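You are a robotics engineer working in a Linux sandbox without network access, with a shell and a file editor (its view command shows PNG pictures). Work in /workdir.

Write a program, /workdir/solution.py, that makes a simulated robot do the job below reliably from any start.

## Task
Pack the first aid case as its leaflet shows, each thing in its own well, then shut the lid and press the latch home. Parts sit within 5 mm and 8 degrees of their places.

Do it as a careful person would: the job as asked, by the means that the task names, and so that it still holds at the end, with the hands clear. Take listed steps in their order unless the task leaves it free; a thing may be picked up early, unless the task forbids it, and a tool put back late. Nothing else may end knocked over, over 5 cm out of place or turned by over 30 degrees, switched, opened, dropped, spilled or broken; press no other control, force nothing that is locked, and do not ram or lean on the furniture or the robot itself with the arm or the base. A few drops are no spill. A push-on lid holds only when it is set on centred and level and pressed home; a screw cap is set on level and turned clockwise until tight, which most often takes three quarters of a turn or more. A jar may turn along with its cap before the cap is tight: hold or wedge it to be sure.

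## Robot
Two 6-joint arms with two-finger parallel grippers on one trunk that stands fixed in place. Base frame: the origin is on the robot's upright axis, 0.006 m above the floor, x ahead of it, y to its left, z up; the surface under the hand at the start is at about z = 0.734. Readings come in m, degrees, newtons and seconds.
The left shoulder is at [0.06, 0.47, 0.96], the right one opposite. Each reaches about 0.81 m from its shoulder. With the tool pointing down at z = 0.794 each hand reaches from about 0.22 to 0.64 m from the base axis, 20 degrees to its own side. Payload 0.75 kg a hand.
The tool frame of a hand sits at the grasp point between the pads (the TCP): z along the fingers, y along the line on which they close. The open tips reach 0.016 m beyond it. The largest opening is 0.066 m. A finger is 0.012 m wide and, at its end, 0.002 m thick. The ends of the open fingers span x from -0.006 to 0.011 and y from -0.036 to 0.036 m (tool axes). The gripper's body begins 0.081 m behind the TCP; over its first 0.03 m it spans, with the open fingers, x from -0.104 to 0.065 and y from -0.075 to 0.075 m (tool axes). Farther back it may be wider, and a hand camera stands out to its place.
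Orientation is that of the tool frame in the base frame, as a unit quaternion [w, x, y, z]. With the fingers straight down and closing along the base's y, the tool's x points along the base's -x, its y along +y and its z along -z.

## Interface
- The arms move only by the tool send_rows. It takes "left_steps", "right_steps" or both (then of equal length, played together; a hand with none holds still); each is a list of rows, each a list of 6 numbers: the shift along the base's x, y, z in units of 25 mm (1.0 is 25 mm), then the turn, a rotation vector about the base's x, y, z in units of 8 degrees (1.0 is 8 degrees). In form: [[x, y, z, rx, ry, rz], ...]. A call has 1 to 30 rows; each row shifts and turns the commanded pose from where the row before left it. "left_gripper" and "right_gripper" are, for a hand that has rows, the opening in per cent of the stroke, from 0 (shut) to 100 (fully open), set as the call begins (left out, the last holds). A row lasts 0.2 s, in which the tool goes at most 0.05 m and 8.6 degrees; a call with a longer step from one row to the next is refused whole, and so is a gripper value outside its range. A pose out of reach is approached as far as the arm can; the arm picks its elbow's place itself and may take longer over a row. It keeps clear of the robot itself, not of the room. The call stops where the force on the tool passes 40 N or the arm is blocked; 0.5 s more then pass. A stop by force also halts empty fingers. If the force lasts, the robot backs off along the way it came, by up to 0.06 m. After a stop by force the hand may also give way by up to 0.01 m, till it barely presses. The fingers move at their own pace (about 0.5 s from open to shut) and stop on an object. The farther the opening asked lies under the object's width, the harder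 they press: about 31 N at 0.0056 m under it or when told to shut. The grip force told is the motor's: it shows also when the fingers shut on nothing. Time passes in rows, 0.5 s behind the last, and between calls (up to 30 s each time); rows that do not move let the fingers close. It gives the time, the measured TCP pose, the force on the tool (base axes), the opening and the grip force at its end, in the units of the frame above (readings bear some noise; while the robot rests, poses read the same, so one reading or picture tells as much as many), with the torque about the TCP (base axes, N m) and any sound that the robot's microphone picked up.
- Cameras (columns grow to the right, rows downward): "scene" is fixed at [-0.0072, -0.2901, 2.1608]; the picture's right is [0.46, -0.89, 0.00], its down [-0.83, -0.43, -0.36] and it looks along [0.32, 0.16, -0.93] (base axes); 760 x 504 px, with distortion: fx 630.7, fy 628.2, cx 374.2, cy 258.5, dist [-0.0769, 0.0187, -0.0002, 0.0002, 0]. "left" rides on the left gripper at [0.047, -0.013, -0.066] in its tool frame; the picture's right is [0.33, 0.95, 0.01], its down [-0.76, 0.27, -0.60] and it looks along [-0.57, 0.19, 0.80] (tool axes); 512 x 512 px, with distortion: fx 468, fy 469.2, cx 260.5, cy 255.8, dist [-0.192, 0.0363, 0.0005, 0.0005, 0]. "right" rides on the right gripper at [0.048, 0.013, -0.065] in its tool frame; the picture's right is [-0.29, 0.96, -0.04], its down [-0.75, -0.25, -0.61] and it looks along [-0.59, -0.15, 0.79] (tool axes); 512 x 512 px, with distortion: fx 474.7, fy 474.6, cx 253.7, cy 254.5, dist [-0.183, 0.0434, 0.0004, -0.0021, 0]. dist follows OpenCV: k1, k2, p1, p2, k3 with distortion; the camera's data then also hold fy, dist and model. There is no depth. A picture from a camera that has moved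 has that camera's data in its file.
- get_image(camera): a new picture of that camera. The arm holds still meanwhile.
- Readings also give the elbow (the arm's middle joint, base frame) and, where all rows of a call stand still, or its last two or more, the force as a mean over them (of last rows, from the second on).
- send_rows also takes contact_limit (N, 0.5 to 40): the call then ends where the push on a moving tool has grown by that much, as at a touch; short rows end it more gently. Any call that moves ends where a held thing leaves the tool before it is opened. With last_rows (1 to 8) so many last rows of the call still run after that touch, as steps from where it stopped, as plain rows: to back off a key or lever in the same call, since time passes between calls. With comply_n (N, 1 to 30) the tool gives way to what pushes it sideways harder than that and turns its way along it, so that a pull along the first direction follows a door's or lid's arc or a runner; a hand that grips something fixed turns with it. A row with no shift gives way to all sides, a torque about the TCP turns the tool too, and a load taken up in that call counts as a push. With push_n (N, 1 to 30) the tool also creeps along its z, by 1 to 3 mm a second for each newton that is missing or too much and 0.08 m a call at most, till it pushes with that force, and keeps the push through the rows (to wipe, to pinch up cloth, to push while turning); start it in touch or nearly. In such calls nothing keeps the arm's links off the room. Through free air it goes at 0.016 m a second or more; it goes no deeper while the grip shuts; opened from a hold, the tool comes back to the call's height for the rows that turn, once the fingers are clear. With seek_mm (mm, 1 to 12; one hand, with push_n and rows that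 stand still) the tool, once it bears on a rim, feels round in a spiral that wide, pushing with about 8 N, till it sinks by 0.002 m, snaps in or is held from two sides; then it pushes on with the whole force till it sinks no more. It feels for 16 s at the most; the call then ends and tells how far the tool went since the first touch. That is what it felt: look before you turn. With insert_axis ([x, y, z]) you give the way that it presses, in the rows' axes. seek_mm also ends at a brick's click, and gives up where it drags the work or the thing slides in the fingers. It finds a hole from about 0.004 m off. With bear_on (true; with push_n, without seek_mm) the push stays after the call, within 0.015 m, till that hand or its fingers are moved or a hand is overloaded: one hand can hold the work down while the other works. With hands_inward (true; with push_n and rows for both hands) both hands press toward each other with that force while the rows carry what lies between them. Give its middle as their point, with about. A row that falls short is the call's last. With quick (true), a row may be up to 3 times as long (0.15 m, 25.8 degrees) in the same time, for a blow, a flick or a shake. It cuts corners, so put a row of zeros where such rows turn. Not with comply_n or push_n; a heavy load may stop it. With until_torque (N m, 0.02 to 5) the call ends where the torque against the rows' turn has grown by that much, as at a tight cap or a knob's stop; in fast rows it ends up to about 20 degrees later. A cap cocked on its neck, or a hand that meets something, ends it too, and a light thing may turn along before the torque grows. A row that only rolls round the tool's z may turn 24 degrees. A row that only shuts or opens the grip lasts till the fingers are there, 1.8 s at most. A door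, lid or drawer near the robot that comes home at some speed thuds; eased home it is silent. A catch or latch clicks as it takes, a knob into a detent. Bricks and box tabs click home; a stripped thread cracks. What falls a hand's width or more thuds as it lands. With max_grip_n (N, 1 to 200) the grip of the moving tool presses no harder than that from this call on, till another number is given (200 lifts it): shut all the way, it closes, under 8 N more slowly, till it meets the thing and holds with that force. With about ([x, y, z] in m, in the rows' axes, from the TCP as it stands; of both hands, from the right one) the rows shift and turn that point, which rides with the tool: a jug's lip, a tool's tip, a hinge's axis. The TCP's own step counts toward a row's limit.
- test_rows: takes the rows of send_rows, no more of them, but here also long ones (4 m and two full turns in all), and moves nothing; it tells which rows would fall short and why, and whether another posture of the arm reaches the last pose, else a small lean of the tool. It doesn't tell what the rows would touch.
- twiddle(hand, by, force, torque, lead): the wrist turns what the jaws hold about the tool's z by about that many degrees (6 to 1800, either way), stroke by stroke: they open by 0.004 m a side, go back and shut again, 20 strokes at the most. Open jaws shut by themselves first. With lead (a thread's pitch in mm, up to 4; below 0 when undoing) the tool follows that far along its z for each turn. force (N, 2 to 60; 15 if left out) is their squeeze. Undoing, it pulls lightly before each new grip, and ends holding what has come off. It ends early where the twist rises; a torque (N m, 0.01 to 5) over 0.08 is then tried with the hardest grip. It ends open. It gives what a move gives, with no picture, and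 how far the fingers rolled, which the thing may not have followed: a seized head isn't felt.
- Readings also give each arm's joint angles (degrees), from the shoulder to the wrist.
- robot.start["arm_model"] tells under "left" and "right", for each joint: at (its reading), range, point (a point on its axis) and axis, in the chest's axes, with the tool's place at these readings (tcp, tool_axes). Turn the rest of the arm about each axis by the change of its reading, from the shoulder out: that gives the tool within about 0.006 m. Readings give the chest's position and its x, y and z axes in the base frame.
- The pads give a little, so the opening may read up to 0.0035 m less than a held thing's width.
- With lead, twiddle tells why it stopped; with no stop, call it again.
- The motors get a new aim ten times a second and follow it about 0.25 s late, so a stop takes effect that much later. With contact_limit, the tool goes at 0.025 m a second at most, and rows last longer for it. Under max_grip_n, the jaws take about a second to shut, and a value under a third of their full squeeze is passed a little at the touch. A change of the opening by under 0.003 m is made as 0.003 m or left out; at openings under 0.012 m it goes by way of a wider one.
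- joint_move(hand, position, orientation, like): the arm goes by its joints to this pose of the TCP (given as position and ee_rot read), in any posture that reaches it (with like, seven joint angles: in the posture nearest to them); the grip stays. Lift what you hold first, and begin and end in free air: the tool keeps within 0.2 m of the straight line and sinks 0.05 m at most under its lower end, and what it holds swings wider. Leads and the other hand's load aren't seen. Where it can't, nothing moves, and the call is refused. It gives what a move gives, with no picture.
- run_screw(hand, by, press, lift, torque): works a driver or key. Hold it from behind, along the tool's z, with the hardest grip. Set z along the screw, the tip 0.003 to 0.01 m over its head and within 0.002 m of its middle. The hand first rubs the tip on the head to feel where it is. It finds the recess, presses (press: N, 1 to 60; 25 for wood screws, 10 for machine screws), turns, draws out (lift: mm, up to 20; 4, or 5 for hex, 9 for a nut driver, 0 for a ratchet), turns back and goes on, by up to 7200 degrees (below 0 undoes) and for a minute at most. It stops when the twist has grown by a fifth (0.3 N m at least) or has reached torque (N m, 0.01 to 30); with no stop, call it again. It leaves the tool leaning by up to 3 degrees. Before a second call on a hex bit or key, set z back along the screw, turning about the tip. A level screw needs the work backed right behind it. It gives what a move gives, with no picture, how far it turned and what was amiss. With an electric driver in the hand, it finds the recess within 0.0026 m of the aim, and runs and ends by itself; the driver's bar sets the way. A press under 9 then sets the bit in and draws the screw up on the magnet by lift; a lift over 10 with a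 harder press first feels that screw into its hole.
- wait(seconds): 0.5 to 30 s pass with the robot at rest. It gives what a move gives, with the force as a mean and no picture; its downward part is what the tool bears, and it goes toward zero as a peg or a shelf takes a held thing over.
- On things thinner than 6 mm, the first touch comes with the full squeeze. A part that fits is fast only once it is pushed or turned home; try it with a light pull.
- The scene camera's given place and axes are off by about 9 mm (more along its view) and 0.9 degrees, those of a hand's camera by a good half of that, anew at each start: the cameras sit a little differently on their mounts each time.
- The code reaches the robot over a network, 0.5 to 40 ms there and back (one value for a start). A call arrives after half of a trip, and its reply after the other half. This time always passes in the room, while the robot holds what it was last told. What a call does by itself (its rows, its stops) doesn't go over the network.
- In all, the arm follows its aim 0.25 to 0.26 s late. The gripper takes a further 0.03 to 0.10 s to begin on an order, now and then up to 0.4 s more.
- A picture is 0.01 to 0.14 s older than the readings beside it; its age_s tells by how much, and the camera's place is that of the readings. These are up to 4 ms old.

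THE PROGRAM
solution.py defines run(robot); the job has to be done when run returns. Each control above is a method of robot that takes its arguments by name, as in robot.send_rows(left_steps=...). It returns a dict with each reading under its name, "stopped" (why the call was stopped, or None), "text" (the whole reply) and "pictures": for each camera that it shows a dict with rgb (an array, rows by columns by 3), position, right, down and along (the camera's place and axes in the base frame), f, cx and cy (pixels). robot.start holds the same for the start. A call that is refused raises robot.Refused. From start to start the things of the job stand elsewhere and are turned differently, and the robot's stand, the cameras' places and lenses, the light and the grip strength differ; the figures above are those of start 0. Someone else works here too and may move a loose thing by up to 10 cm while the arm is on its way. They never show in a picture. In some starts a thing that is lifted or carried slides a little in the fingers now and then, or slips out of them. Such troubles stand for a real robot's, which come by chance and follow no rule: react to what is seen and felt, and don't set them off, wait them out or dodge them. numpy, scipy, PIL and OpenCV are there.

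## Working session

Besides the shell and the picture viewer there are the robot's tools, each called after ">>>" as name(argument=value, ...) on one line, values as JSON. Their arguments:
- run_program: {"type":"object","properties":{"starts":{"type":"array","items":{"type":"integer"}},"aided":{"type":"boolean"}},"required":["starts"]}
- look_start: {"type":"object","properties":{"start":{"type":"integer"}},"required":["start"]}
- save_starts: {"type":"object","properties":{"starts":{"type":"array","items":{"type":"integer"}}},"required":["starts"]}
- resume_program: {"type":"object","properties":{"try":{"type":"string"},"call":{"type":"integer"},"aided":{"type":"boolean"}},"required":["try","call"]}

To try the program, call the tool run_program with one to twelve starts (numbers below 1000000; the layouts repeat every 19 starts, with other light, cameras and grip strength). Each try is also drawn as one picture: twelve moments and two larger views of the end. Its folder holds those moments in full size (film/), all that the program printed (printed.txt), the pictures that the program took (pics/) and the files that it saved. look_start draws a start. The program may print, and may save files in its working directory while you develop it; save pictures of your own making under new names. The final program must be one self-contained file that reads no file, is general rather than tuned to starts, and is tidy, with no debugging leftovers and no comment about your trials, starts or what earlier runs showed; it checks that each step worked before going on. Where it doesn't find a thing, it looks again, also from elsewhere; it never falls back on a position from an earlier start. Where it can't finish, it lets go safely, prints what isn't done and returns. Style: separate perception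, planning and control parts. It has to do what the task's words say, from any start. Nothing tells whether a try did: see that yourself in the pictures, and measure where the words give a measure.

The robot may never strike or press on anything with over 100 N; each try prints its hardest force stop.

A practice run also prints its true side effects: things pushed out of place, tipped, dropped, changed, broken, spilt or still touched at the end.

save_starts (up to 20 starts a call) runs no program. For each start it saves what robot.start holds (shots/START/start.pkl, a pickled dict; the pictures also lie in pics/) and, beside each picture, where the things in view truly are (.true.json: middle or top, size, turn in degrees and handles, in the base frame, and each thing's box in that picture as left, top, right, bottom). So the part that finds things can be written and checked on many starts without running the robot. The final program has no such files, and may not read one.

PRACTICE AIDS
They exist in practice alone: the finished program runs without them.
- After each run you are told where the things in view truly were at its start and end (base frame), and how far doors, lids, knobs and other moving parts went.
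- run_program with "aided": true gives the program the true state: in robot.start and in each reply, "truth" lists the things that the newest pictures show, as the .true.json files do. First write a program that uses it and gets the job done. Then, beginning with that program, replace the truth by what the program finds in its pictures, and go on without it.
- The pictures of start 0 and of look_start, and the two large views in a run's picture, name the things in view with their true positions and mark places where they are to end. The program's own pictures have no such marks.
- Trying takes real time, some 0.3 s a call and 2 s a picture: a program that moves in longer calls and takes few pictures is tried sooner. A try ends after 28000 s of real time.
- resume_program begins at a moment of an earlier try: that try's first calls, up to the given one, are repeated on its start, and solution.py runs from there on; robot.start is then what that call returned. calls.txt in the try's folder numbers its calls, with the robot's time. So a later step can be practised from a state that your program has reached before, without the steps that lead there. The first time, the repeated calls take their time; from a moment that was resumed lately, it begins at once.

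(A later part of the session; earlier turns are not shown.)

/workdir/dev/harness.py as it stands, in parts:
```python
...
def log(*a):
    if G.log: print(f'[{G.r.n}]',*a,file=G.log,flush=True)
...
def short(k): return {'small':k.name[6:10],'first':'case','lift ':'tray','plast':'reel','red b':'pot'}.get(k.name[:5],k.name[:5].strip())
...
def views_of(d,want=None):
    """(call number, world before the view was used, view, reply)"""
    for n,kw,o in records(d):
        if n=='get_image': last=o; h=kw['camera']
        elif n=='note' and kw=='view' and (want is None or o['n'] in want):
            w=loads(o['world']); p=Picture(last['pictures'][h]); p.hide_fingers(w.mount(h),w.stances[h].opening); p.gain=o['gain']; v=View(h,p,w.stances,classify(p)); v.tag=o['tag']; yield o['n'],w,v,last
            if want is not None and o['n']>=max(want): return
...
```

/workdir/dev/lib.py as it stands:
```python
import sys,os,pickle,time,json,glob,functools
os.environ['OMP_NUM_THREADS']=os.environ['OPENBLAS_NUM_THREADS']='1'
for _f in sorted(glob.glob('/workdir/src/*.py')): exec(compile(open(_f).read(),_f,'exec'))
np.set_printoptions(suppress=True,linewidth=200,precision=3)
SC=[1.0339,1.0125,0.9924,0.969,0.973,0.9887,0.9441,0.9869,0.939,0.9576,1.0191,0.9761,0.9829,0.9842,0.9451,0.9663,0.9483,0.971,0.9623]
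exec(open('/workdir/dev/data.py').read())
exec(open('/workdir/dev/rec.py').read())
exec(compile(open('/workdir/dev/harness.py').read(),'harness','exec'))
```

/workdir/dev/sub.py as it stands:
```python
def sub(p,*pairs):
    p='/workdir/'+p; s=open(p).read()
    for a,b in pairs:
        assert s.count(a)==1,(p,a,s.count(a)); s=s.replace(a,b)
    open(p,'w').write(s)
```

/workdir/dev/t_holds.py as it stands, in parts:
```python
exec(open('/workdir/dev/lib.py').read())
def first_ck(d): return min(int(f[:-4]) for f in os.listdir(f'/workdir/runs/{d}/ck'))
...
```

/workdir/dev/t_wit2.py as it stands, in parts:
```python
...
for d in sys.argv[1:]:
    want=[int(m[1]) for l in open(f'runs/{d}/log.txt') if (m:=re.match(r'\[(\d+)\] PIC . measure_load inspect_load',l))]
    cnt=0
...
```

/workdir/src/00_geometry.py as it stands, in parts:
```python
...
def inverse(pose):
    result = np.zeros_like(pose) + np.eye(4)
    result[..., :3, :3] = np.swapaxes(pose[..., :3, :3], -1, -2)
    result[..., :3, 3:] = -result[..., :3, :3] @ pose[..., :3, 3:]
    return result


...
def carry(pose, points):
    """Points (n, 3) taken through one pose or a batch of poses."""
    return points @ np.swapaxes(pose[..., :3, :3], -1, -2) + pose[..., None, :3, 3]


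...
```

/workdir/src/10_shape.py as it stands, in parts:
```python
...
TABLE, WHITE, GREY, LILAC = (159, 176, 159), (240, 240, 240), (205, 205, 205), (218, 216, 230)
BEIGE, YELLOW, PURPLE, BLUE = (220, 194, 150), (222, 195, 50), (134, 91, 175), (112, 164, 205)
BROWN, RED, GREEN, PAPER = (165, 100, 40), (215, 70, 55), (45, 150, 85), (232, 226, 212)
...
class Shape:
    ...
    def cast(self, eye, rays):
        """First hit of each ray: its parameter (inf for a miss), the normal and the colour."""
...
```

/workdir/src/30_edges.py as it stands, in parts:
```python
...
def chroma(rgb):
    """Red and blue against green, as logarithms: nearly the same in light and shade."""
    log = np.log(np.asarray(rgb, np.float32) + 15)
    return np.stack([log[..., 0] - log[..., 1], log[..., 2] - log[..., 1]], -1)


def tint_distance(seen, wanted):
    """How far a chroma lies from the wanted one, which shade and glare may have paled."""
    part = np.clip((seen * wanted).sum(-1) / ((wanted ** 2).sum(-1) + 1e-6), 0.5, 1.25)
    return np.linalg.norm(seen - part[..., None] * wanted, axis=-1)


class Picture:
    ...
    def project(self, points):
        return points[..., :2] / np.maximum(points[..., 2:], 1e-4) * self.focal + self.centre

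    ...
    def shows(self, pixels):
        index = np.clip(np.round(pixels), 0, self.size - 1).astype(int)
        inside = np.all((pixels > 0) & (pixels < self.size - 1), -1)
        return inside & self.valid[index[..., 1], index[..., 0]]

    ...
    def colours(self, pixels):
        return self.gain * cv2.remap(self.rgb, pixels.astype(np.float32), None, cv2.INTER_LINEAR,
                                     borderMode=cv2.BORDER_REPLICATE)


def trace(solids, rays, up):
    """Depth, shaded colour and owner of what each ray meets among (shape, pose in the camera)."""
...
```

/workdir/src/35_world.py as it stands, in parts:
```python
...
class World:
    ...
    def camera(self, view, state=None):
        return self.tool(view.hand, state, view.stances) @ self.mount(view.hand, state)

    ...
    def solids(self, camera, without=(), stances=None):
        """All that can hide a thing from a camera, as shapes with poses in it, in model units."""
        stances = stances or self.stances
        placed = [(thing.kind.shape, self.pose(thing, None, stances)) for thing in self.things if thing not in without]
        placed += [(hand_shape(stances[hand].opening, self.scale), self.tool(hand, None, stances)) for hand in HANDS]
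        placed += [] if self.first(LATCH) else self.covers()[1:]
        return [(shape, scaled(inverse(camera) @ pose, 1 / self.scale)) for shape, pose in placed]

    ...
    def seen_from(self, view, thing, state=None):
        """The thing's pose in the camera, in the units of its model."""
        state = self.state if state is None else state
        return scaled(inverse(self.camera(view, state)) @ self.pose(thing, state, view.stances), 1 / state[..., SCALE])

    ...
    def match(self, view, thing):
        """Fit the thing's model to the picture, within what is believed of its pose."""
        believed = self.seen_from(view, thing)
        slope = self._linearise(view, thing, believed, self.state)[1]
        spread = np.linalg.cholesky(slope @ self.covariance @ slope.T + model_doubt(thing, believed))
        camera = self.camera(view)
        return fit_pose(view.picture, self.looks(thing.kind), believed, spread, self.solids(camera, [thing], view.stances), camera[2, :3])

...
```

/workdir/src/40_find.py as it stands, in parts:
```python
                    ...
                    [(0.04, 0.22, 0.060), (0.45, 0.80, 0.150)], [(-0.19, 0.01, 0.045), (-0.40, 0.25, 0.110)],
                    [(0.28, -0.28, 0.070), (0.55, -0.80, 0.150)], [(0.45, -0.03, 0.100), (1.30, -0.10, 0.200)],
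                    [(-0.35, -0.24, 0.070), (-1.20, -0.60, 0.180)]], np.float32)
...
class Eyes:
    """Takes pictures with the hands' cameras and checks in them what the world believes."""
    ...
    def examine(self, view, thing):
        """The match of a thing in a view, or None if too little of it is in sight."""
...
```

View /workdir/tmp/show.png

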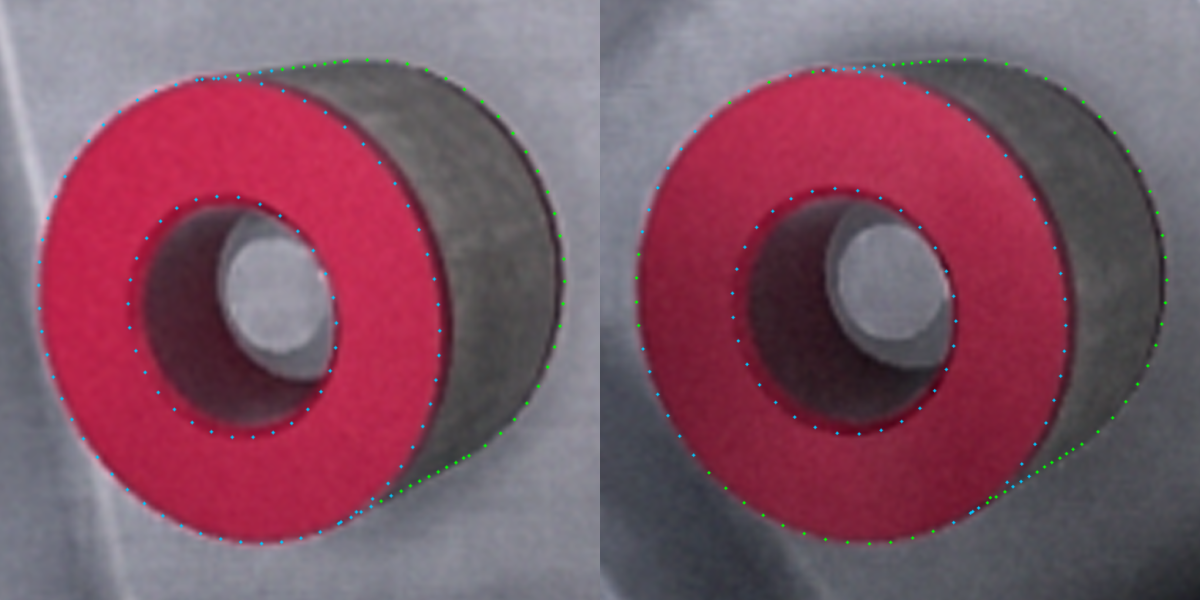

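```bash
cd /workdir && grep -n "RED\b.*=\|TABLE.*=\|GREEN.*=" src/10_shape.py src/00_geometry.py | head; cat > dev/t_hue.py <<'E'
exec(open('/workdir/dev/lib.py').read())
import re
NAMES=dict(RED=RED,PURPLE=PURPLE,YELLOW=YELLOW,BROWN=BROWN,BEIGE=BEIGE,SAL=(150,190,225),LILAC=LILAC)
for d in sys.argv[1:]:
    d=d.split('/')[1]
    if not os.path.exists(f'runs/{d}/log.txt'): continue
    want=[int(m[1]) for l in open(f'runs/{d}/log.txt') if (m:=re.match(r'\[(\d+)\] PIC . pick seize',l))]
    if len(want)<20: continue
    R={}
    try:
      for n,w,v,rep in views_of(d,want[::2]):
        for t in w.things:
            if t.kind is CASE or t.holder: continue
            pose=w.seen_from(v,t); sh=t.kind.shape; grid=np.mgrid[-0.7:.8:0.2,-0.7:.8:0.2,-0.7:.8:0.2].reshape(3,-1).T
            pts=carry(pose,sh.middle+grid*sh.half)
            if pts[:,2].min()<.03 or pts[:,2].mean()>.35: continue
            rays=pts/pts[:,2:]; depth,nrm,col=sh.cast(inverse(pose)[:3,3],rays@pose[:3,:3])
            seen=(depth<trace(w.solids(w.camera(v),[t],v.stances),rays,Z)[0])&v.picture.shows(v.picture.project(pts))
            c=chroma(v.picture.colours(v.picture.project(pts)[None])[0])
            for k,C in NAMES.items():
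                s=seen&np.all(col==C,1)
                if s.sum()>40: R.setdefault(short(t.kind)[:4],[]).append(np.median(c[s],0))
    except Exception as e: print(d,repr(e)[:50]); continue
    print(d[9:],' '.join(f'{k[:3]} {np.median(R[k],0)[0]:.2f},{np.median(R[k],0)[1]:.2f}' for k in ('reel','pot','purp','yell','anti','sali','long','tray') if k in R),flush=True)
E
(python3 dev/t_hue.py runs/03[04]* > tmp/a.txt 2>&1 &  python3 dev/t_hue.py runs/04[345]*  > tmp/b.txt 2>&1; wait); cat tmp/a.txt tmp/b.txt | head -50; python3 -c "
exec(open('/workdir/dev/lib.py').read())
print(chroma([RED,PURPLE,YELLOW,BROWN,(150,190,225),BEIGE,LILAC,GREEN]).round(2).tolist())" | sed 's/\([0-9]\.[0-9][0-9]\)[0-9]*/\1/g'
```

```text
src/10_shape.py:6:TABLE, WHITE, GREY, LILAC = (159, 176, 159), (240, 240, 240), (205, 205, 205), (218, 216, 230)
src/10_shape.py:8:BROWN, RED, GREEN, PAPER = (165, 100, 40), (215, 70, 55), (45, 150, 85), (232, 226, 212)
190 ree 0.68,0.13 pot 0.86,-0.07 pur 0.11,0.25 yel 0.13,-0.81 ant 0.49,-0.32 sal -0.18,0.02 lon 0.10,-0.14 tra 0.01,0.04
191 ree 0.89,0.18 pot 0.64,-0.20 pur 0.31,0.63 yel 0.09,-0.64 ant 0.35,-0.33 sal -0.20,0.11 lon 0.12,-0.13 tra 0.02,0.07
192 ree 0.97,-0.02 pot 0.65,-0.17 pur 0.21,0.41 yel 0.15,-0.98 ant 0.36,-0.40 sal -0.17,0.06 lon 0.13,-0.20
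193 ree 0.78,-0.25 pot 0.59,0.01 pur 0.21,0.53 yel 0.20,-0.85 ant 0.34,-0.50 sal -0.19,0.08 lon 0.08,-0.14 tra -0.01,0.04
195 ree 1.23,0.37 pot 0.51,0.02 pur 0.27,0.50 yel 0.13,-1.19 ant 0.50,-0.37 sal -0.20,0.12 lon 0.13,-0.13 tra 0.02,0.10
192 ree 0.67,-0.04 pot 0.72,-0.19 pur 0.09,0.15 yel 0.10,-0.63 ant 0.36,-0.44 sal -0.18,0.07 lon 0.13,-0.20 tra 0.01,0.02
194 ree 1.13,0.08 pot 0.90,0.21 pur 0.24,0.52 yel 0.08,-0.34 sal -0.23,0.10 lon 0.09,-0.18 tra -0.02,0.06
195 ree 1.27,0.39 pot 0.63,0.02 pur 0.29,0.52 yel 0.13,-0.87 ant 0.60,-0.50 sal -0.21,0.11 lon 0.13,-0.13 tra 0.03,0.11
196 ree 0.60,-0.00 pot 0.60,-0.01 pur 0.24,0.42 yel 0.11,-0.82 ant 0.36,-0.33 sal -0.17,0.05 lon 0.12,-0.14 tra -0.00,0.04
197 ree 0.60,-0.03 pot 0.35,0.03 pur 0.16,0.30 yel 0.12,-1.29 ant 0.51,-0.44 sal -0.18,0.09 lon 0.13,-0.13 tra 0.02,0.07
198 ree 0.86,0.05 pot 0.61,0.03 pur 0.20,0.40 yel 0.11,-0.30 ant 0.45,-0.43 sal -0.18,0.08 lon 0.13,-0.14 tra 0.04,0.04
199 ree 0.82,-0.02 pot 0.43,-0.05 pur 0.28,0.54 yel 0.10,-0.11 ant 0.39,-0.32 sal -0.21,0.10 lon 0.14,-0.15 tra 0.02,0.10
200 ree 0.88,0.05 pot 0.58,-0.05 pur 0.21,0.35 yel 0.07,-0.16 ant 0.37,-0.60 sal -0.14,0.07 lon 0.17,-0.16 tra 0.01,0.01
201 ree 0.91,-0.11 pot 0.47,-0.03 pur 0.25,0.61 yel 0.20,-0.68 ant 0.35,-0.38 sal -0.13,0.14 lon 0.13,-0.09 tra 0.03,0.11
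202 ree 0.91,0.10 pot 0.60,-0.06 pur 0.04,0.09 yel 0.10,-0.35 ant 0.48,-0.48 sal -0.18,0.06 lon 0.15,-0.14 tra 0.03,0.04
203 ree 0.66,-0.22 pot 0.49,-0.02 pur 0.21,0.43 yel 0.14,-0.77 ant 0.36,-0.55 sal -0.16,0.14 lon 0.11,-0.18 tra -0.01,0.06
204 ree 0.91,0.26 pot 0.96,0.07 pur 0.09,0.20 yel 0.08,-0.85 ant 0.45,-0.47 sal -0.18,0.08 lon 0.12,-0.13 tra 0.02,0.09
205 ree 0.80,-0.09 pot 0.84,0.12 pur 0.23,0.45 yel 0.13,-0.44 ant 0.50,-0.39 sal -0.24,0.03 lon 0.15,-0.15 tra -0.01,0.01
206 ree 0.80,-0.17 pot 1.11,0.13 pur 0.20,0.51 yel 0.16,-0.49 ant 0.47,-0.60 sal -0.19,0.14 lon 0.15,-0.09 tra 0.01,0.10
208 ree 0.62,0.10 pot 0.60,-0.14 pur 0.11,0.20 yel 0.14,-0.99 ant 0.37,-0.36 sal -0.15,0.06 lon 0.13,-0.17 tra 0.02,0.07
213 ree 1.07,-0.00 pot 0.81,0.02 pur 0.12,0.43 yel 0.14,-0.94 ant 0.30,-0.60 sal -0.19,0.09 lon 0.11,-0.13 tra -0.04,0.02
218 ree 0.58,-0.12 pot 0.33,-0.09 pur 0.26,0.59 yel 0.12,-0.51 ant 0.44,-0.58 sal -0.21,0.13 lon 0.14,-0.12 tra 0.00,0.04
226 ree 0.76,0.06 pot 0.79,-0.01 pur 0.14,0.31 yel 0.08,-0.54 ant 0.32,-0.50 sal -0.21,0.11 lon 0.12,-0.16 tra 0.01,0.07
233 ree 0.88,0.11 pot 0.49,-0.00 pur 0.42,0.71 yel 0.20,-1.12 ant 0.44,-0.30 sal -0.17,0.10 lon 0.16,-0.13 tra 0.05,0.09
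236 ree 0.71,-0.11 pot 0.36,-0.13 pur 0.27,0.51 yel 0.10,-0.68 ant 0.33,-0.33 sal -0.21,0.04 lon 0.10,-0.18 tra -0.01,-0.01
237 ree 0.95,0.33 pot 0.60,0.13 pur 0.14,0.32 yel 0.16,-0.55 ant 0.44,-0.33 sal -0.19,0.08 lon 0.12,-0.07 tra 0.01,0.07
242 ree 0.63,-0.13 pot 0.71,0.10 pur 0.06,-0.00 yel 0.19,-0.91 ant 0.35,-0.52 sal -0.13,0.11 lon 0.11,-0.17 tra 0.02,0.04
244 ree 0.88,0.13 pot 0.44,0.02 pur 0.25,0.60 yel 0.19,-0.60 ant 0.43,-0.47 sal -0.16,0.07 lon 0.11,-0.19 tra 0.01,0.06
[[1.0, -0.18], [0.34, 0.57], [0.11, -1.16], [0.44, -0.74], [-0.21, 0.15], [0.11, -0.23], [0.00, 0.05], [-1.00, -0.5]]
```

```bash
cd /workdir && cp -r src tmp/src_before_hue && cat > tmp/e.py <<'E'
exec(open('dev/sub.py').read())
sub('src/10_shape.py',('(165, 100, 40), (215, 70, 55)','(165, 95, 48), (215, 70, 70)'))
sub('src/30_edges.py',('''    """How far a chroma lies from the wanted one, which shade and glare may have paled."""
    part = np.clip((seen * wanted).sum(-1) / ((wanted ** 2).sum(-1) + 1e-6), 0.5, 1.25)
    return np.linalg.norm(seen - part[..., None] * wanted, axis=-1)
''','''    """How far a chroma lies from the wanted one, which may be paled by shade or glare and a little off in hue."""
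    across, size = wanted[..., ::-1] * np.float32([-1, 1]), (wanted ** 2).sum(-1, keepdims=True) + 1e-6
    part = np.clip((seen * wanted).sum(-1, keepdims=True) / size, 0.5, 1.25)
    hue = np.clip((seen * across).sum(-1, keepdims=True) / size, -0.2 * part, 0.2 * part)
    return np.linalg.norm(seen - part * wanted - hue * across, axis=-1)
'''))
sub('src/40_find.py',('[(0.28, -0.28, 0.070), (0.55, -0.80, 0.150)], [(0.45, -0.03, 0.100), (1.30, -0.10, 0.200)]','[(0.28, -0.28, 0.070), (0.62, -0.75, 0.160)], [(0.45, -0.01, 0.100), (1.30, 0.00, 0.270)]'))
E
python3 tmp/e.py; cat > tmp/t.py <<'E'
exec(open('/workdir/dev/lib.py').read())
for n,w,v,o in views_of('045_start237',[579,602,619,622,624]):
    t=[t for t in w.all(REEL) if not t.seat][0]; m=Eyes(None,w).examine(v,t); print(n,round(m.score,2),round(m.colour,2))
E
python3 tmp/t.py; cat dev/t_find.py; cat dev/t_tumble.py | head -30
```

```text
579 0.55 0.93
602 0.63 0.97
619 0.63 0.93
622 0.62 0.95
624 0.68 0.94
exec(open('/workdir/dev/lib.py').read())
def survey_of(d):
    V=[]
    for n,w,v,o in views_of(d):
        if w.leaflet: break
        v.picture._smooth=None; V.append(v)
    g={v.hand:v.picture.gain for v in V}
    for v in V: v.picture.gain=g[v.hand]
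    s=int(d.split('start')[1]); true=[(KINDS[t['name']],item_pose(t,s)) for t in truths(s) if t['name'] in KINDS]
    c=[p for k,p in true if k is CASE][0]; A=shift(*(w.pose(w.first(CASE))-c)[:3,3]); true=[(k,A@p) for k,p in true]
    w.things=w.all(CASE); return w,V,true
@hook(Finder,'_try')
def _(old,s,kind,*a):
    r=old(s,kind,*a); s.trials=getattr(s,'trials',[])+[(*r,kind)]; return r
if __name__=='__main__':
  for d in sys.argv[1:]:
    d=d.split('/')[-1]; w,V,true=survey_of(d); F=Finder(w,Eyes(None,w)); t0=time.time()
    found=F.things([s.kind for s in SEATS],V,ON_TABLE)
    off=lambda kk,q:min([offset(kk,p,q) for k,p in true if k is kk],default=0)
    print(d,len(V),'found',len(found),round(time.time()-t0),'wrong',[short(t.kind) for t in found if off(t.kind,w.pose(t))>.022],end=' ')
    good=[(short(k),round(max([m for m,q,kk in F.trials if kk is k and offset(k,p,q)<.022],default=-.01)*100)) for k,p in true if k is not CASE]
    bad=sorted([(round(m*100),short(kk)) for m,q,kk in F.trials if off(kk,q)>.022])[::-1][:3]
    print(*[f'{a}:{b}' for a,b in sorted(good,key=lambda g:g[1])[:3]],'| bad',*[f'{b}:{a}' for a,b in bad],flush=True)
exec(open('/workdir/dev/lib.py').read())
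cases=[('042_start198',[501,504,508,510],SHORT_BANDAGE,(0.407,-0.033,0.834))]
for d,calls,kind,tr in cases:
    L=list(views_of(d,calls)); w=L[-1][1]; V=[v for n,_,v,_ in L]
    eyes=Eyes(None,w); F=Finder(w,eyes)
    old=F._try
    def tr_(k,p,vs,sp):
        r=old(k,p,vs,sp)
        ov=[short(t.kind) for t in w.things if F._overlap(k,r[1],t,True)]
        if r[0]>.05: print('  cand',mm(p[:3,3]-tr),'axis',p[:3,2],'->',f'{r[0]:.2f}',mm(r[1][:3,3]-tr),r[1][:3,2],ov)
        return r
    F._try=tr_
    t0=time.time(); f=F.things([kind],V,TUMBLED,np.array(tr)); print(d,len(f),round(time.time()-t0,1))
```

```bash
cd /workdir && awk -F'[][]' '$2>=684' runs/045_start226/log.txt | grep -v "latch sc\|sweep" | cut -c1-170 | head -70; sed -n '1,3p' runs/045_start226/log.txt | cut -c1-200
```

```text
[689]  grip r 0.0 -> 0.0 0.0 
[690]  move r approach by 212.4 404.0 -305.1 miss -0.8 0.0 1.8 | 0.0 -0.3 0.1 F [-21. -13.   3.] w 0.0  
[691] PIC r press_latch approach
[691]    case sc 0.68 col 0.95 sh 0.08 n 107 sur 5.1
[692]  move r approach by -1.8 2.9 -31.9 miss -0.9 0.3 1.6 | 0.1 0.3 0.1 F [-21. -12.   4.] w 0.0  
[693]  move r close by -17.5 3.6 -32.6 miss 1.4 -1.5 -2.0 | 0.1 0.1 0.1 F [22. 13. -8.] w 0.0  
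[701]  move r press_latch by 11.3 4.6 -5.7 miss -1.6 -3.4 -17.7 | -0.9 1.2 -0.2 F [-20. -11.   5.] w 0.0  
[702]  move r withdraw by 10.6 -10.6 26.0 miss -3.0 -2.4 -18.6 | -0.9 1.3 0.3 F [ 2.  2. -8.] w 0.0  
[703]  move l press_latch by -1.5 2.4 15.5 miss 2.6 -3.2 20.8 | -1.0 -0.8 0.0 F [-5.  6. -6.] w 0.0  
[703] SETBACK stopped in row 1 (right hand): the force on the tool passed its limit at 40 N (the readings are from after the stop); the commanded pose is now the measured
[705]  grip l 66.0 -> 65.9 0.0 
[707] PIC l close inspect
[707]    case sc 0.65 col 0.90 sh 0.22 n 276 sur 0.8
[708]  grip l 0.0 -> 0.0 0.9 
[710]  move l approach by -122.7 -71.4 1.4 miss 3.8 -3.3 36.9 | 0.5 2.4 -0.6 F [ 8. -8. -2.] w 0.0  
[711] PIC l press_latch approach
[712]  move l approach by -3.8 3.3 -66.9 miss -0.0 -0.9 15.9 | 0.5 1.0 -0.8 F [ 3. -2.  6.] w 0.0  
[713]  move l press_latch by -0.0 0.9 -30.4 miss -0.7 -2.0 16.0 | 0.4 1.4 -0.9 F [ 3. -4.  5.] w 0.0  
[717]  grip r 0.0 -> 0.0 0.0 
[719]  move r approach by 204.1 404.6 -321.2 miss 0.2 0.2 2.3 | 0.0 -0.2 0.3 F [-20. -13.   1.] w 0.0  
[720] PIC r press_latch approach
[720]    case sc 0.82 col 1.00 sh 0.15 n 85 sur 2.1
[721]  move r approach by -7.6 5.5 -41.2 miss 0.2 0.0 2.4 | 0.3 -0.1 0.1 F [4. 2. 4.] w 0.0  
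[722]  move r close by -9.3 1.9 -7.2 miss -0.5 -0.6 -1.5 | 0.0 0.3 0.1 F [25. 17. -7.] w 0.0  
[730]  move r press_latch by 25.2 -2.6 -5.1 miss 0.7 -0.4 -0.4 | 0.0 -0.3 -0.0 F [-22. -14.   3.] w 0.0  
[731]  move r withdraw by 10.6 -10.6 26.0 miss 0.6 0.1 2.4 | 0.1 -0.3 0.1 F [ 9.  7. -6.] w 0.0  
[732]  move l press_latch by 0.7 2.0 11.7 miss 0.4 -1.2 12.9 | 0.7 1.2 -0.6 F [ 5. -4. -6.] w 0.0  
[733]  move l withdraw by 0.0 -0.0 20.0 miss 0.4 -2.1 16.2 | 0.0 0.8 -0.9 F [-1.  1. -7.] w 0.0  
[736]  grip l 66.0 -> 65.9 0.1 
[739] PIC l close inspect
[739]    case sc 0.52 col 0.81 sh 0.20 n 242 sur 4.3
[740]  grip l 0.0 -> 0.0 4.2 
[741]  move l approach by -132.8 -38.4 22.8 miss 1.1 -0.1 4.0 | -0.4 -0.3 0.3 F [ 14. -17.   2.] w 0.0  
[742] PIC l press_latch approach
[742]    case sc 0.22 col 0.71 sh 0.08 n 260 sur 1.1
[743]  move l approach by -1.1 0.1 -34.0 miss -0.2 -0.5 3.2 | -0.1 -0.0 -0.2 F [ 2. -2.  6.] w 0.0  
[744]  move l press_latch by 0.1 0.5 -17.7 miss 0.4 0.2 0.2 | -0.3 -0.1 0.1 F [ 1. -2.  4.] w 0.0  
[753]  grip r 0.0 -> 0.0 0.2 
[755]  move r approach by 190.1 395.6 -334.8 miss 0.5 0.1 -0.3 | -0.3 -0.2 -0.1 F [-16. -12.   3.] w 0.0  
[756] PIC r press_latch approach
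[756]    case sc 0.30 col 0.90 sh 0.14 n 175 sur 2.3
[757]  move r approach by -12.0 10.2 -24.9 miss 0.6 -0.6 0.9 | -0.0 0.2 -0.1 F [2. 1. 4.] w 0.0  
[758]  move r close by -8.5 3.3 -4.9 miss 2.3 -2.0 -0.9 | 0.1 0.1 -0.3 F [21. 12. -7.] w 0.0  
[769]  move r press_latch by 12.8 3.2 -4.6 miss -2.3 -0.5 -15.1 | -0.9 1.0 0.0 F [-18. -10.   5.] w 0.0  
[770]  move r withdraw by 10.6 -10.6 26.0 miss -2.5 -1.8 -17.1 | -0.9 1.4 0.1 F [ 0.  2. -8.] w 0.0  
[771]  move l press_latch by -4.2 4.5 16.2 miss 4.8 -6.4 28.5 | -2.7 -1.6 -0.0 F [-7.  8. -5.] w 0.0  
[771] SETBACK stopped in row 1 (right hand): the force on the tool passed its limit at 40 N (the readings are from after the stop); the commanded pose is now the measured
[773]  grip l 66.0 -> 65.9 0.0 
[774] SETBACK the arm has not followed ['inspect', 'look_at', 'go', 'follow']
[776] PIC l close inspect
[776]    case sc 0.59 col 0.74 sh 0.17 n 252 sur 2.0
[777]  grip l 0.0 -> 0.0 1.1 
[778]  move l approach by -107.5 -55.7 13.1 miss -0.7 1.5 -0.0 | -0.2 -0.0 0.5 F [ 13. -16.   0.] w 0.0  
[779] PIC l press_latch approach
[779]    case sc 0.48 col 0.45 sh 0.10 n 223 sur 1.0
[780]  move l approach by 0.5 -1.5 -30.3 miss -0.9 -0.8 0.6 | -0.4 -0.2 0.2 F [ 2. -3.  5.] w 0.0  
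[781]  move l press_latch by 0.9 0.8 -15.1 miss -0.7 0.6 -0.3 | 0.1 0.2 -0.2 F [-5.  7.  4.] w 0.0  
[791]  grip r 0.0 -> 0.0 0.0 
[793]  move r approach by 189.8 384.0 -335.6 miss 0.3 0.8 2.5 | 0.5 -0.6 0.3 F [-12. -10.   3.] w 0.0  
[794] PIC r press_latch approach
[794]    case sc 0.64 col 0.69 sh 0.16 n 185 sur 1.8
[795]  move r approach by -11.8 9.1 -28.8 miss -0.5 0.0 1.0 | 0.2 -0.2 0.3 F [4. 1. 6.] w 0.0  
[796]  move r close by -8.4 3.0 -5.9 miss 3.8 -1.8 0.8 | 0.1 -0.1 -0.3 F [22. 14. -6.] w 0.0  
[806]  move r press_latch by 16.2 0.6 -2.7 miss 0.3 0.3 1.1 | -0.1 0.0 -0.3 F [-20. -11.   4.] w 0.0  
[807]  move r withdraw by 4.4 -4.4 29.3 miss -0.1 -1.0 -1.2 | -0.1 0.1 -0.0 F [-0.  0. -8.] w 0.0  
[808]  move l press_latch by -4.1 6.2 16.5 miss 0.0 -0.3 -1.5 | -0.1 0.0 -0.2 F [-1.  2. -7.] w 0.0  
[809]  move l withdraw by 0.0 -0.0 20.0 miss -0.0 0.1 -1.4 | -0.0 0.1 0.1 F [-1.  1. -6.] w 0.0  
[811]  grip r 66.0 -> 65.5 0.0 
[813] PIC r close inspect
[813]    case sc 0.77 col 1.00 sh 0.23 n 181 sur 1.2
[1]  move l withdraw by 0.0 -0.0 60.0 miss 0.1 -0.0 -3.8 | 0.1 0.0 -0.0 F [-12.  14. -10.] w 0.0659  
[2]  move l begin by -2.6 3.5 74.2 miss 6.4 -8.2 -7.8 | -1.5 -1.1 0.1 F [-11.  16. -20.] w 0.0659  
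[2] SETBACK a pose is out of reach ['begin', 'slide', 'follow', '_send']
```

```bash
cd /workdir && wc -l src/*.py && cat src/60_control.py
```

```text
    85 src/00_geometry.py
   174 src/10_shape.py
    98 src/15_robot.py
   259 src/20_things.py
   210 src/30_edges.py
   283 src/35_world.py
   394 src/40_find.py
   242 src/50_plan.py
   432 src/55_tasks.py
   115 src/57_closing.py
   132 src/60_control.py
   489 src/70_job.py
    91 src/80_close.py
    70 src/90_run.py
  3074 total
# ==================================================================================================
# Control
# ==================================================================================================

FRICTION = np.array([0.15, 0.48, 0.3, 0.14, 0.17, 0.18]) * DEG  # how far an unloaded joint trails
DRAG = np.array([0, 0.066, 0.015, 0.03, 0.06, 0]) * DEG  # how much farther for each N m of weight
SAG = np.array([0, 0.145, 0.08, 0.56, 0.27, 0]) * DEG  # how far it sinks for each N m of weight


class Setback(Exception):
    """A step did not go as planned; the job takes stock and tries again."""

    def __init__(self, reason, gravity=1):
        super().__init__(reason)
        self.gravity = gravity


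def lost(thing):
    thing.astray = True
    return Setback(f"the {thing.kind.name} is not where it should be")


class Arm:
    """Moves one arm along joint paths, leading it by what its weight and friction will take."""

    def __init__(self, robot, world, hand):
        self.robot, self.world, self.hand = robot, world, hand
        self.reply = robot.start
        self.lead = np.zeros(6)
        self.command = self._command(world.stances[hand].q, self.lead)
        self.learning = 1.0
        self.gripped = None  # the width at which the jaws shut

    def _command(self, q, lead):
        weight = weight_torques(self.hand, q)
        return tool_pose(self.hand, q - SAG * weight + (FRICTION + DRAG * np.abs(weight)) * lead)

    def _send(self, poses, **options):
        poses = np.concatenate([[self.command], poses])
        moves = np.diff(poses[:, :3, 3], axis=0) / 0.025
        turns = to_step(poses[1:] @ inverse(poses[:-1]))[:, 3:] / (8 * DEG)
        rows = np.c_[moves, turns].tolist()
        for first in range(0, len(rows), 30):
            self.reply = self.robot.send_rows(**{f"{self.hand}_steps": rows[first:first + 30]}, **options)
            for hand in HANDS:
                self.world.move(hand, read_joints(self.reply, hand), self.reply[f"{hand}_width"])
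            if self.reply["stopped"] or "out of reach" in self.reply["text"]:
                raise self._halt(self.reply["stopped"] or "a pose is out of reach")
        self.command = poses[-1]

    def _halt(self, reason):
        self.command, self.learning = self._command(self.world.stances[self.hand].q, self.lead), 1.0
        return Setback(reason)

    def follow(self, legs, pace=0.04, learning=0.2, **options):
        """Go along legs (arrays of true joint angles), easing in and out of each.

        With `learning`, that share of the miss at the end is made up for in all later moves.
        """
        rows, here = [], self.world.stances[self.hand].q
        state = self.world.state
        for leg in legs:
            way = np.vstack([here, leg - self.world.zero(self.hand) - state[DRIFT[self.hand]]])
            way[1:] += np.clip((way[1:] - here) / (0.2 * DEG) + self.world.stances[self.hand].sense, -1, 1) * state[PLAY[self.hand]]
            rows += self._rows(way, pace)
            here = way[-1]
        self._send(self._limit([self.command] + rows), **options)
        miss = read_tool(self.reply, self.hand)[:3, 3] - tool_pose(self.hand, here)[:3, 3]
        if not learning:
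            return
        if np.linalg.norm(miss) > 0.04:
            raise self._halt("the arm has not followed")
        if np.linalg.norm(miss) > 0.008 and self.learning < 0.4:
            self.learning = 0.6
        else:
            error = to_step(inverse(tool_pose(self.hand, here)) @ read_tool(self.reply, self.hand)) * [0, 0, 0, 1, 1, 1]
            gain, self.learning = max(learning, self.learning), self.learning / (1 + self.learning)
            self.command = shift(*gain * miss) @ self.command @ to_pose(gain * error)

    def _rows(self, way, pace):
        tools = tool_pose(self.hand, way)
        turning = np.linalg.norm(to_step(inverse(tools[:-1]) @ tools[1:])[:, 3:], axis=1)
        marks = np.r_[0, np.cumsum(np.maximum(travel(way[1:], way[:-1]) / pace, turning / (7 * DEG)) + 1e-6)]
        count = int(marks[-1]) + 3
        speed = np.minimum(np.minimum(np.arange(1, count + 1) / 2, np.arange(count, 0, -1) / 3), 1)
        at = np.r_[0, np.cumsum(speed)] / speed.sum() * marks[-1]
        q = np.stack([np.interp(at, marks, column) for column in way.T], 1)
        leads = []
        for change in np.diff(q, axis=0):
            self.lead = np.clip(0.5 * self.lead + change * count / (0.08 * DEG), -1, 1)
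            leads.append(self.lead)
        return list(self._command(q, np.array(leads[:1] + leads)))

    @staticmethod
    def _limit(poses):
        """The poses after the first, with more put in wherever a row would be too long."""
        result = []
        for a, b in zip(poses, poses[1:]):
            step = to_step(inverse(a) @ b)
            count = 1 + int(max(np.linalg.norm(step[:3]) / 0.049, np.linalg.norm(step[3:]) / (8.4 * DEG)))
            result += list(a @ to_pose(np.arange(1, count + 1)[:, None] / count * step))
        return result

    def bear(self, way, force, give):
        """Press ever harder one way: up to that force, till something clicks or till it gives too far."""
        start, felt = self.world.tool(self.hand), np.array(self.reply[f"{self.hand}_force"])
        for _ in np.arange(0, DEEPEST, 4 * MM):
            gone = (self.world.tool(self.hand) - start)[:3, 3] @ way
            if self.heard("click") or gone > give or (felt - self.reply[f"{self.hand}_force"]) @ way > force:
                break
            self._send([shift(*4 * MM * way) @ self.command])

    def heard(self, sound):
        return sound in self.reply["text"]

    def grip(self, opening, squeeze=None):
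        options = {f"{self.hand}_gripper": float(np.clip(100 * opening / STROKE, 0, 100))}
        if squeeze:
            options["max_grip_n"] = squeeze
        self.gripped = STROKE if squeeze else None
        self._send([self.command], **options)
        self.gripped = self.world.stances[self.hand].opening if squeeze else None
        return self.world.stances[self.hand].opening

    def holds(self):
        return self.gripped is not None and self.world.stances[self.hand].opening > max(self.gripped - 10 * MM, MM)

    def presses(self):
        return self.reply[f"{self.hand}_gripper_force"] > 0.7
```

```bash
cd /workdir && cat src/80_close.py src/90_run.py
```

```text
class Closer:
    """Shuts the lid and presses the latch home."""

    def __init__(self, world, hands, eyes, finder, planner):
        self.world, self.hands, self.eyes, self.finder, self.planner = world, hands, eyes, finder, planner
        self.presses, self.clicked = 0, False

    def inspect(self):
        """Measure where the case stands and, if that can be seen, how far its lid and latch are open."""
        world, case, places, found = self.world, self.world.first(CASE), [], False
        world.loosen(case, doubt(5, 5, 0, 0, 0, 3))
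        for attempt, distance in enumerate((0.22, 0.3, 0.3, 0.4)):
            latch = world.covers()[1][1]
            front = carry(latch, np.mgrid[-30:31:10, -9:-8, -30:1:5].reshape(3, -1).T * MM)
            hand = HANDS[(int(latch[1, 3] < 0) + attempt) % 2]
            self.hands.park(other_hand(hand))
            view = self.hands.look_at(hand, np.vstack([front, world.points(case, most=25)]), distance, slant=(20, 65),
                                      effort=0.05, unlike=[*places, *carry(latch, np.array([X, -X, Z]))])
            if view and self.eyes.confirm(view, case):
                found = True
                if self.finder.covers(view):
                    world.ghosts = []
                    return True
            places += [world.camera(view)[:3, 3]] if view else []
        if not found:
            raise lost(case)
        return False

    def approach(self, stroke, opening):
        """Bring a hand to where its work begins; gives the rest of the stroke, corrected by a last look."""
        world, hands, hand, case = self.world, self.hands, stroke.hand, self.world.first(CASE)
        planned = inverse(world.pose(case)) @ stroke.tools
        hands.grip(hand, opening)
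        hands.go(hand, solve_joints(hand, stroke.tools[0]))
        if self.eyes.confirm(self.eyes.take(hand), case) is False:
            raise lost(case)
        hands.slide(hand, world.pose(case) @ planned[1], 0.01, learning=0.7)
        return world.pose(case) @ planned[2:]

    def shut_lid(self, stroke):
        world, hand = self.world, stroke.hand
        self.hands.park(other_hand(hand))
        tools = self.approach(stroke, STROKE)
        world.ghosts, world.lid = world.covers(), 0.0
        try:
            self.hands.arms[hand].follow([solve_joints(hand, tools[:-1])], 0.012, learning=0.0)
        finally:
            self.hands.slide(hand, world.tool(hand) @ inverse(tools[-2]) @ tools[-1], 0.006, learning=0.0)
        self.hands.withdraw(hand)

    def press_latch(self, holding, folding):
        """One hand bears on the lid, so that the case can't slide away from the other."""
        world, hands = self.world, self.hands
        holder, pusher = hands.arms[holding.hand], hands.arms[folding.hand]
        hands.park(pusher.hand)
        on_lid = self.approach(holding, 0.0)[-1]
        try:
            hands.slide(holder.hand, on_lid, 0.006, learning=0.0)
            holder.bear(-Z, 18 + 3 * self.presses, 0.012)
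            pusher.follow([solve_joints(pusher.hand, self.approach(folding, 0.0))], 0.006, learning=0.0)
            world.latch, self.presses = 0.0, self.presses + 1
            on_latch, inward = world.tool(pusher.hand), world.pose(world.first(CASE))[:3, 1]
            try:
                pusher.bear(inward, 32, 0.012)
            finally:
                self.clicked |= pusher.heard("click")
                hands.slide(pusher.hand, shift(*-0.008 * inward) @ on_latch, 0.01, learning=0.0)
                hands.withdraw(pusher.hand)
        finally:
            hands.slide(holder.hand, shift(z=0.015) @ on_lid, 0.01, learning=0.0)
        hands.withdraw(holder.hand)

    def close(self):
        """Tells whether the case is shut and latched; if not, the hands can't get at it where it stands."""
        world = self.world
        for _ in range(8):
            seen = self.inspect()
            if world.lid > 60 * DEG:
                act, strokes = self.shut_lid, [self.planner.lowering()]
            elif world.lid > 4 * DEG:
                raise Setback("something keeps the lid from shutting", 10)
            elif (self.clicked and world.latch < 15 * DEG) or (seen and self.presses > 1 and world.latch < 2.5 * DEG):
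                return True
            else:
                act, strokes = self.press_latch, self.planner.latching()
            if not all(stroke.hand for stroke in strokes) or self.planner.cost() == np.inf:
                return False
            act(*strokes)
        raise Setback("the case won't shut", 10)


PATIENCE = 25  # how many setbacks the job puts up with


class Job:
    def __init__(self, robot):
        self.world = world = World(robot.start)
        eyes, motion = Eyes(robot, world), MotionPlanner(world)
        finder, closing = Finder(world, eyes), ClosingPlanner(world, motion)
        self.planner = PackingPlanner(world, motion)
        self.case_planner = CasePlanner(world, self.planner, closing)
        self.hands = Hands(robot, world, motion, eyes)
        self.survey = Survey(world, self.hands, eyes, finder)
        self.packer = Packer(world, self.hands, eyes, self.planner)
        self.closer = Closer(world, self.hands, eyes, finder, closing)
        self.arrangements = 2  # how often the case may still be slid before the packing begins
        self.closed = False

    def carry_out(self, moves):
        for move in moves:
            self.packer.carry_out(move)

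    def make_room(self, urgent):
        moves = self.case_planner.moves(urgent)
        if not moves:
            raise Setback("no hand can get at the next piece of work", 4)
        self.carry_out(moves)

    def work(self):
        """Put right what a setback has left, and do the rest of the job."""
        for hand in HANDS:
            self.packer.free(hand)
        self.survey.take_stock()
        while self.arrangements:
            moves = self.case_planner.moves()
            self.carry_out(moves)
            self.arrangements = (self.arrangements - 1) * bool(moves)
        while not all(self.world.filled(seat) for seat in SEATS):
            if move := self.planner.packing_move() or self.planner.freeing_move():
                self.carry_out([move])
            else:
                self.make_room(self.planner.pairs())
        while not self.closed:
            self.closed = self.closer.close()
            if not self.closed:
                self.make_room([LID])
        for hand in HANDS:
            self.hands.park(hand)

    def give_up(self):
        """Put down what the hands hold, clear them and tell what is left."""
        for hand in 2 * HANDS:
            with suppress(Setback):
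                self.packer.free(hand)
                self.hands.park(hand)
        left = [f"packing the {seat.kind.name}" for seat in SEATS if not self.world.filled(seat)]
        left += ["shutting the lid"] * bool(self.world.lid > 4 * DEG) + ["pressing the latch home"] * (not self.closed)
        print(f"Not done: {', '.join(left) or 'parking the hands'}.")


def run(robot):
    job, patience = Job(robot), PATIENCE
    while patience > 0:
        try:
            job.work()
            print("The case is packed, shut and latched.")
            return
        except Setback as setback:
            patience -= setback.gravity
            print(f"Setback: {setback}.")
    job.give_up()
```

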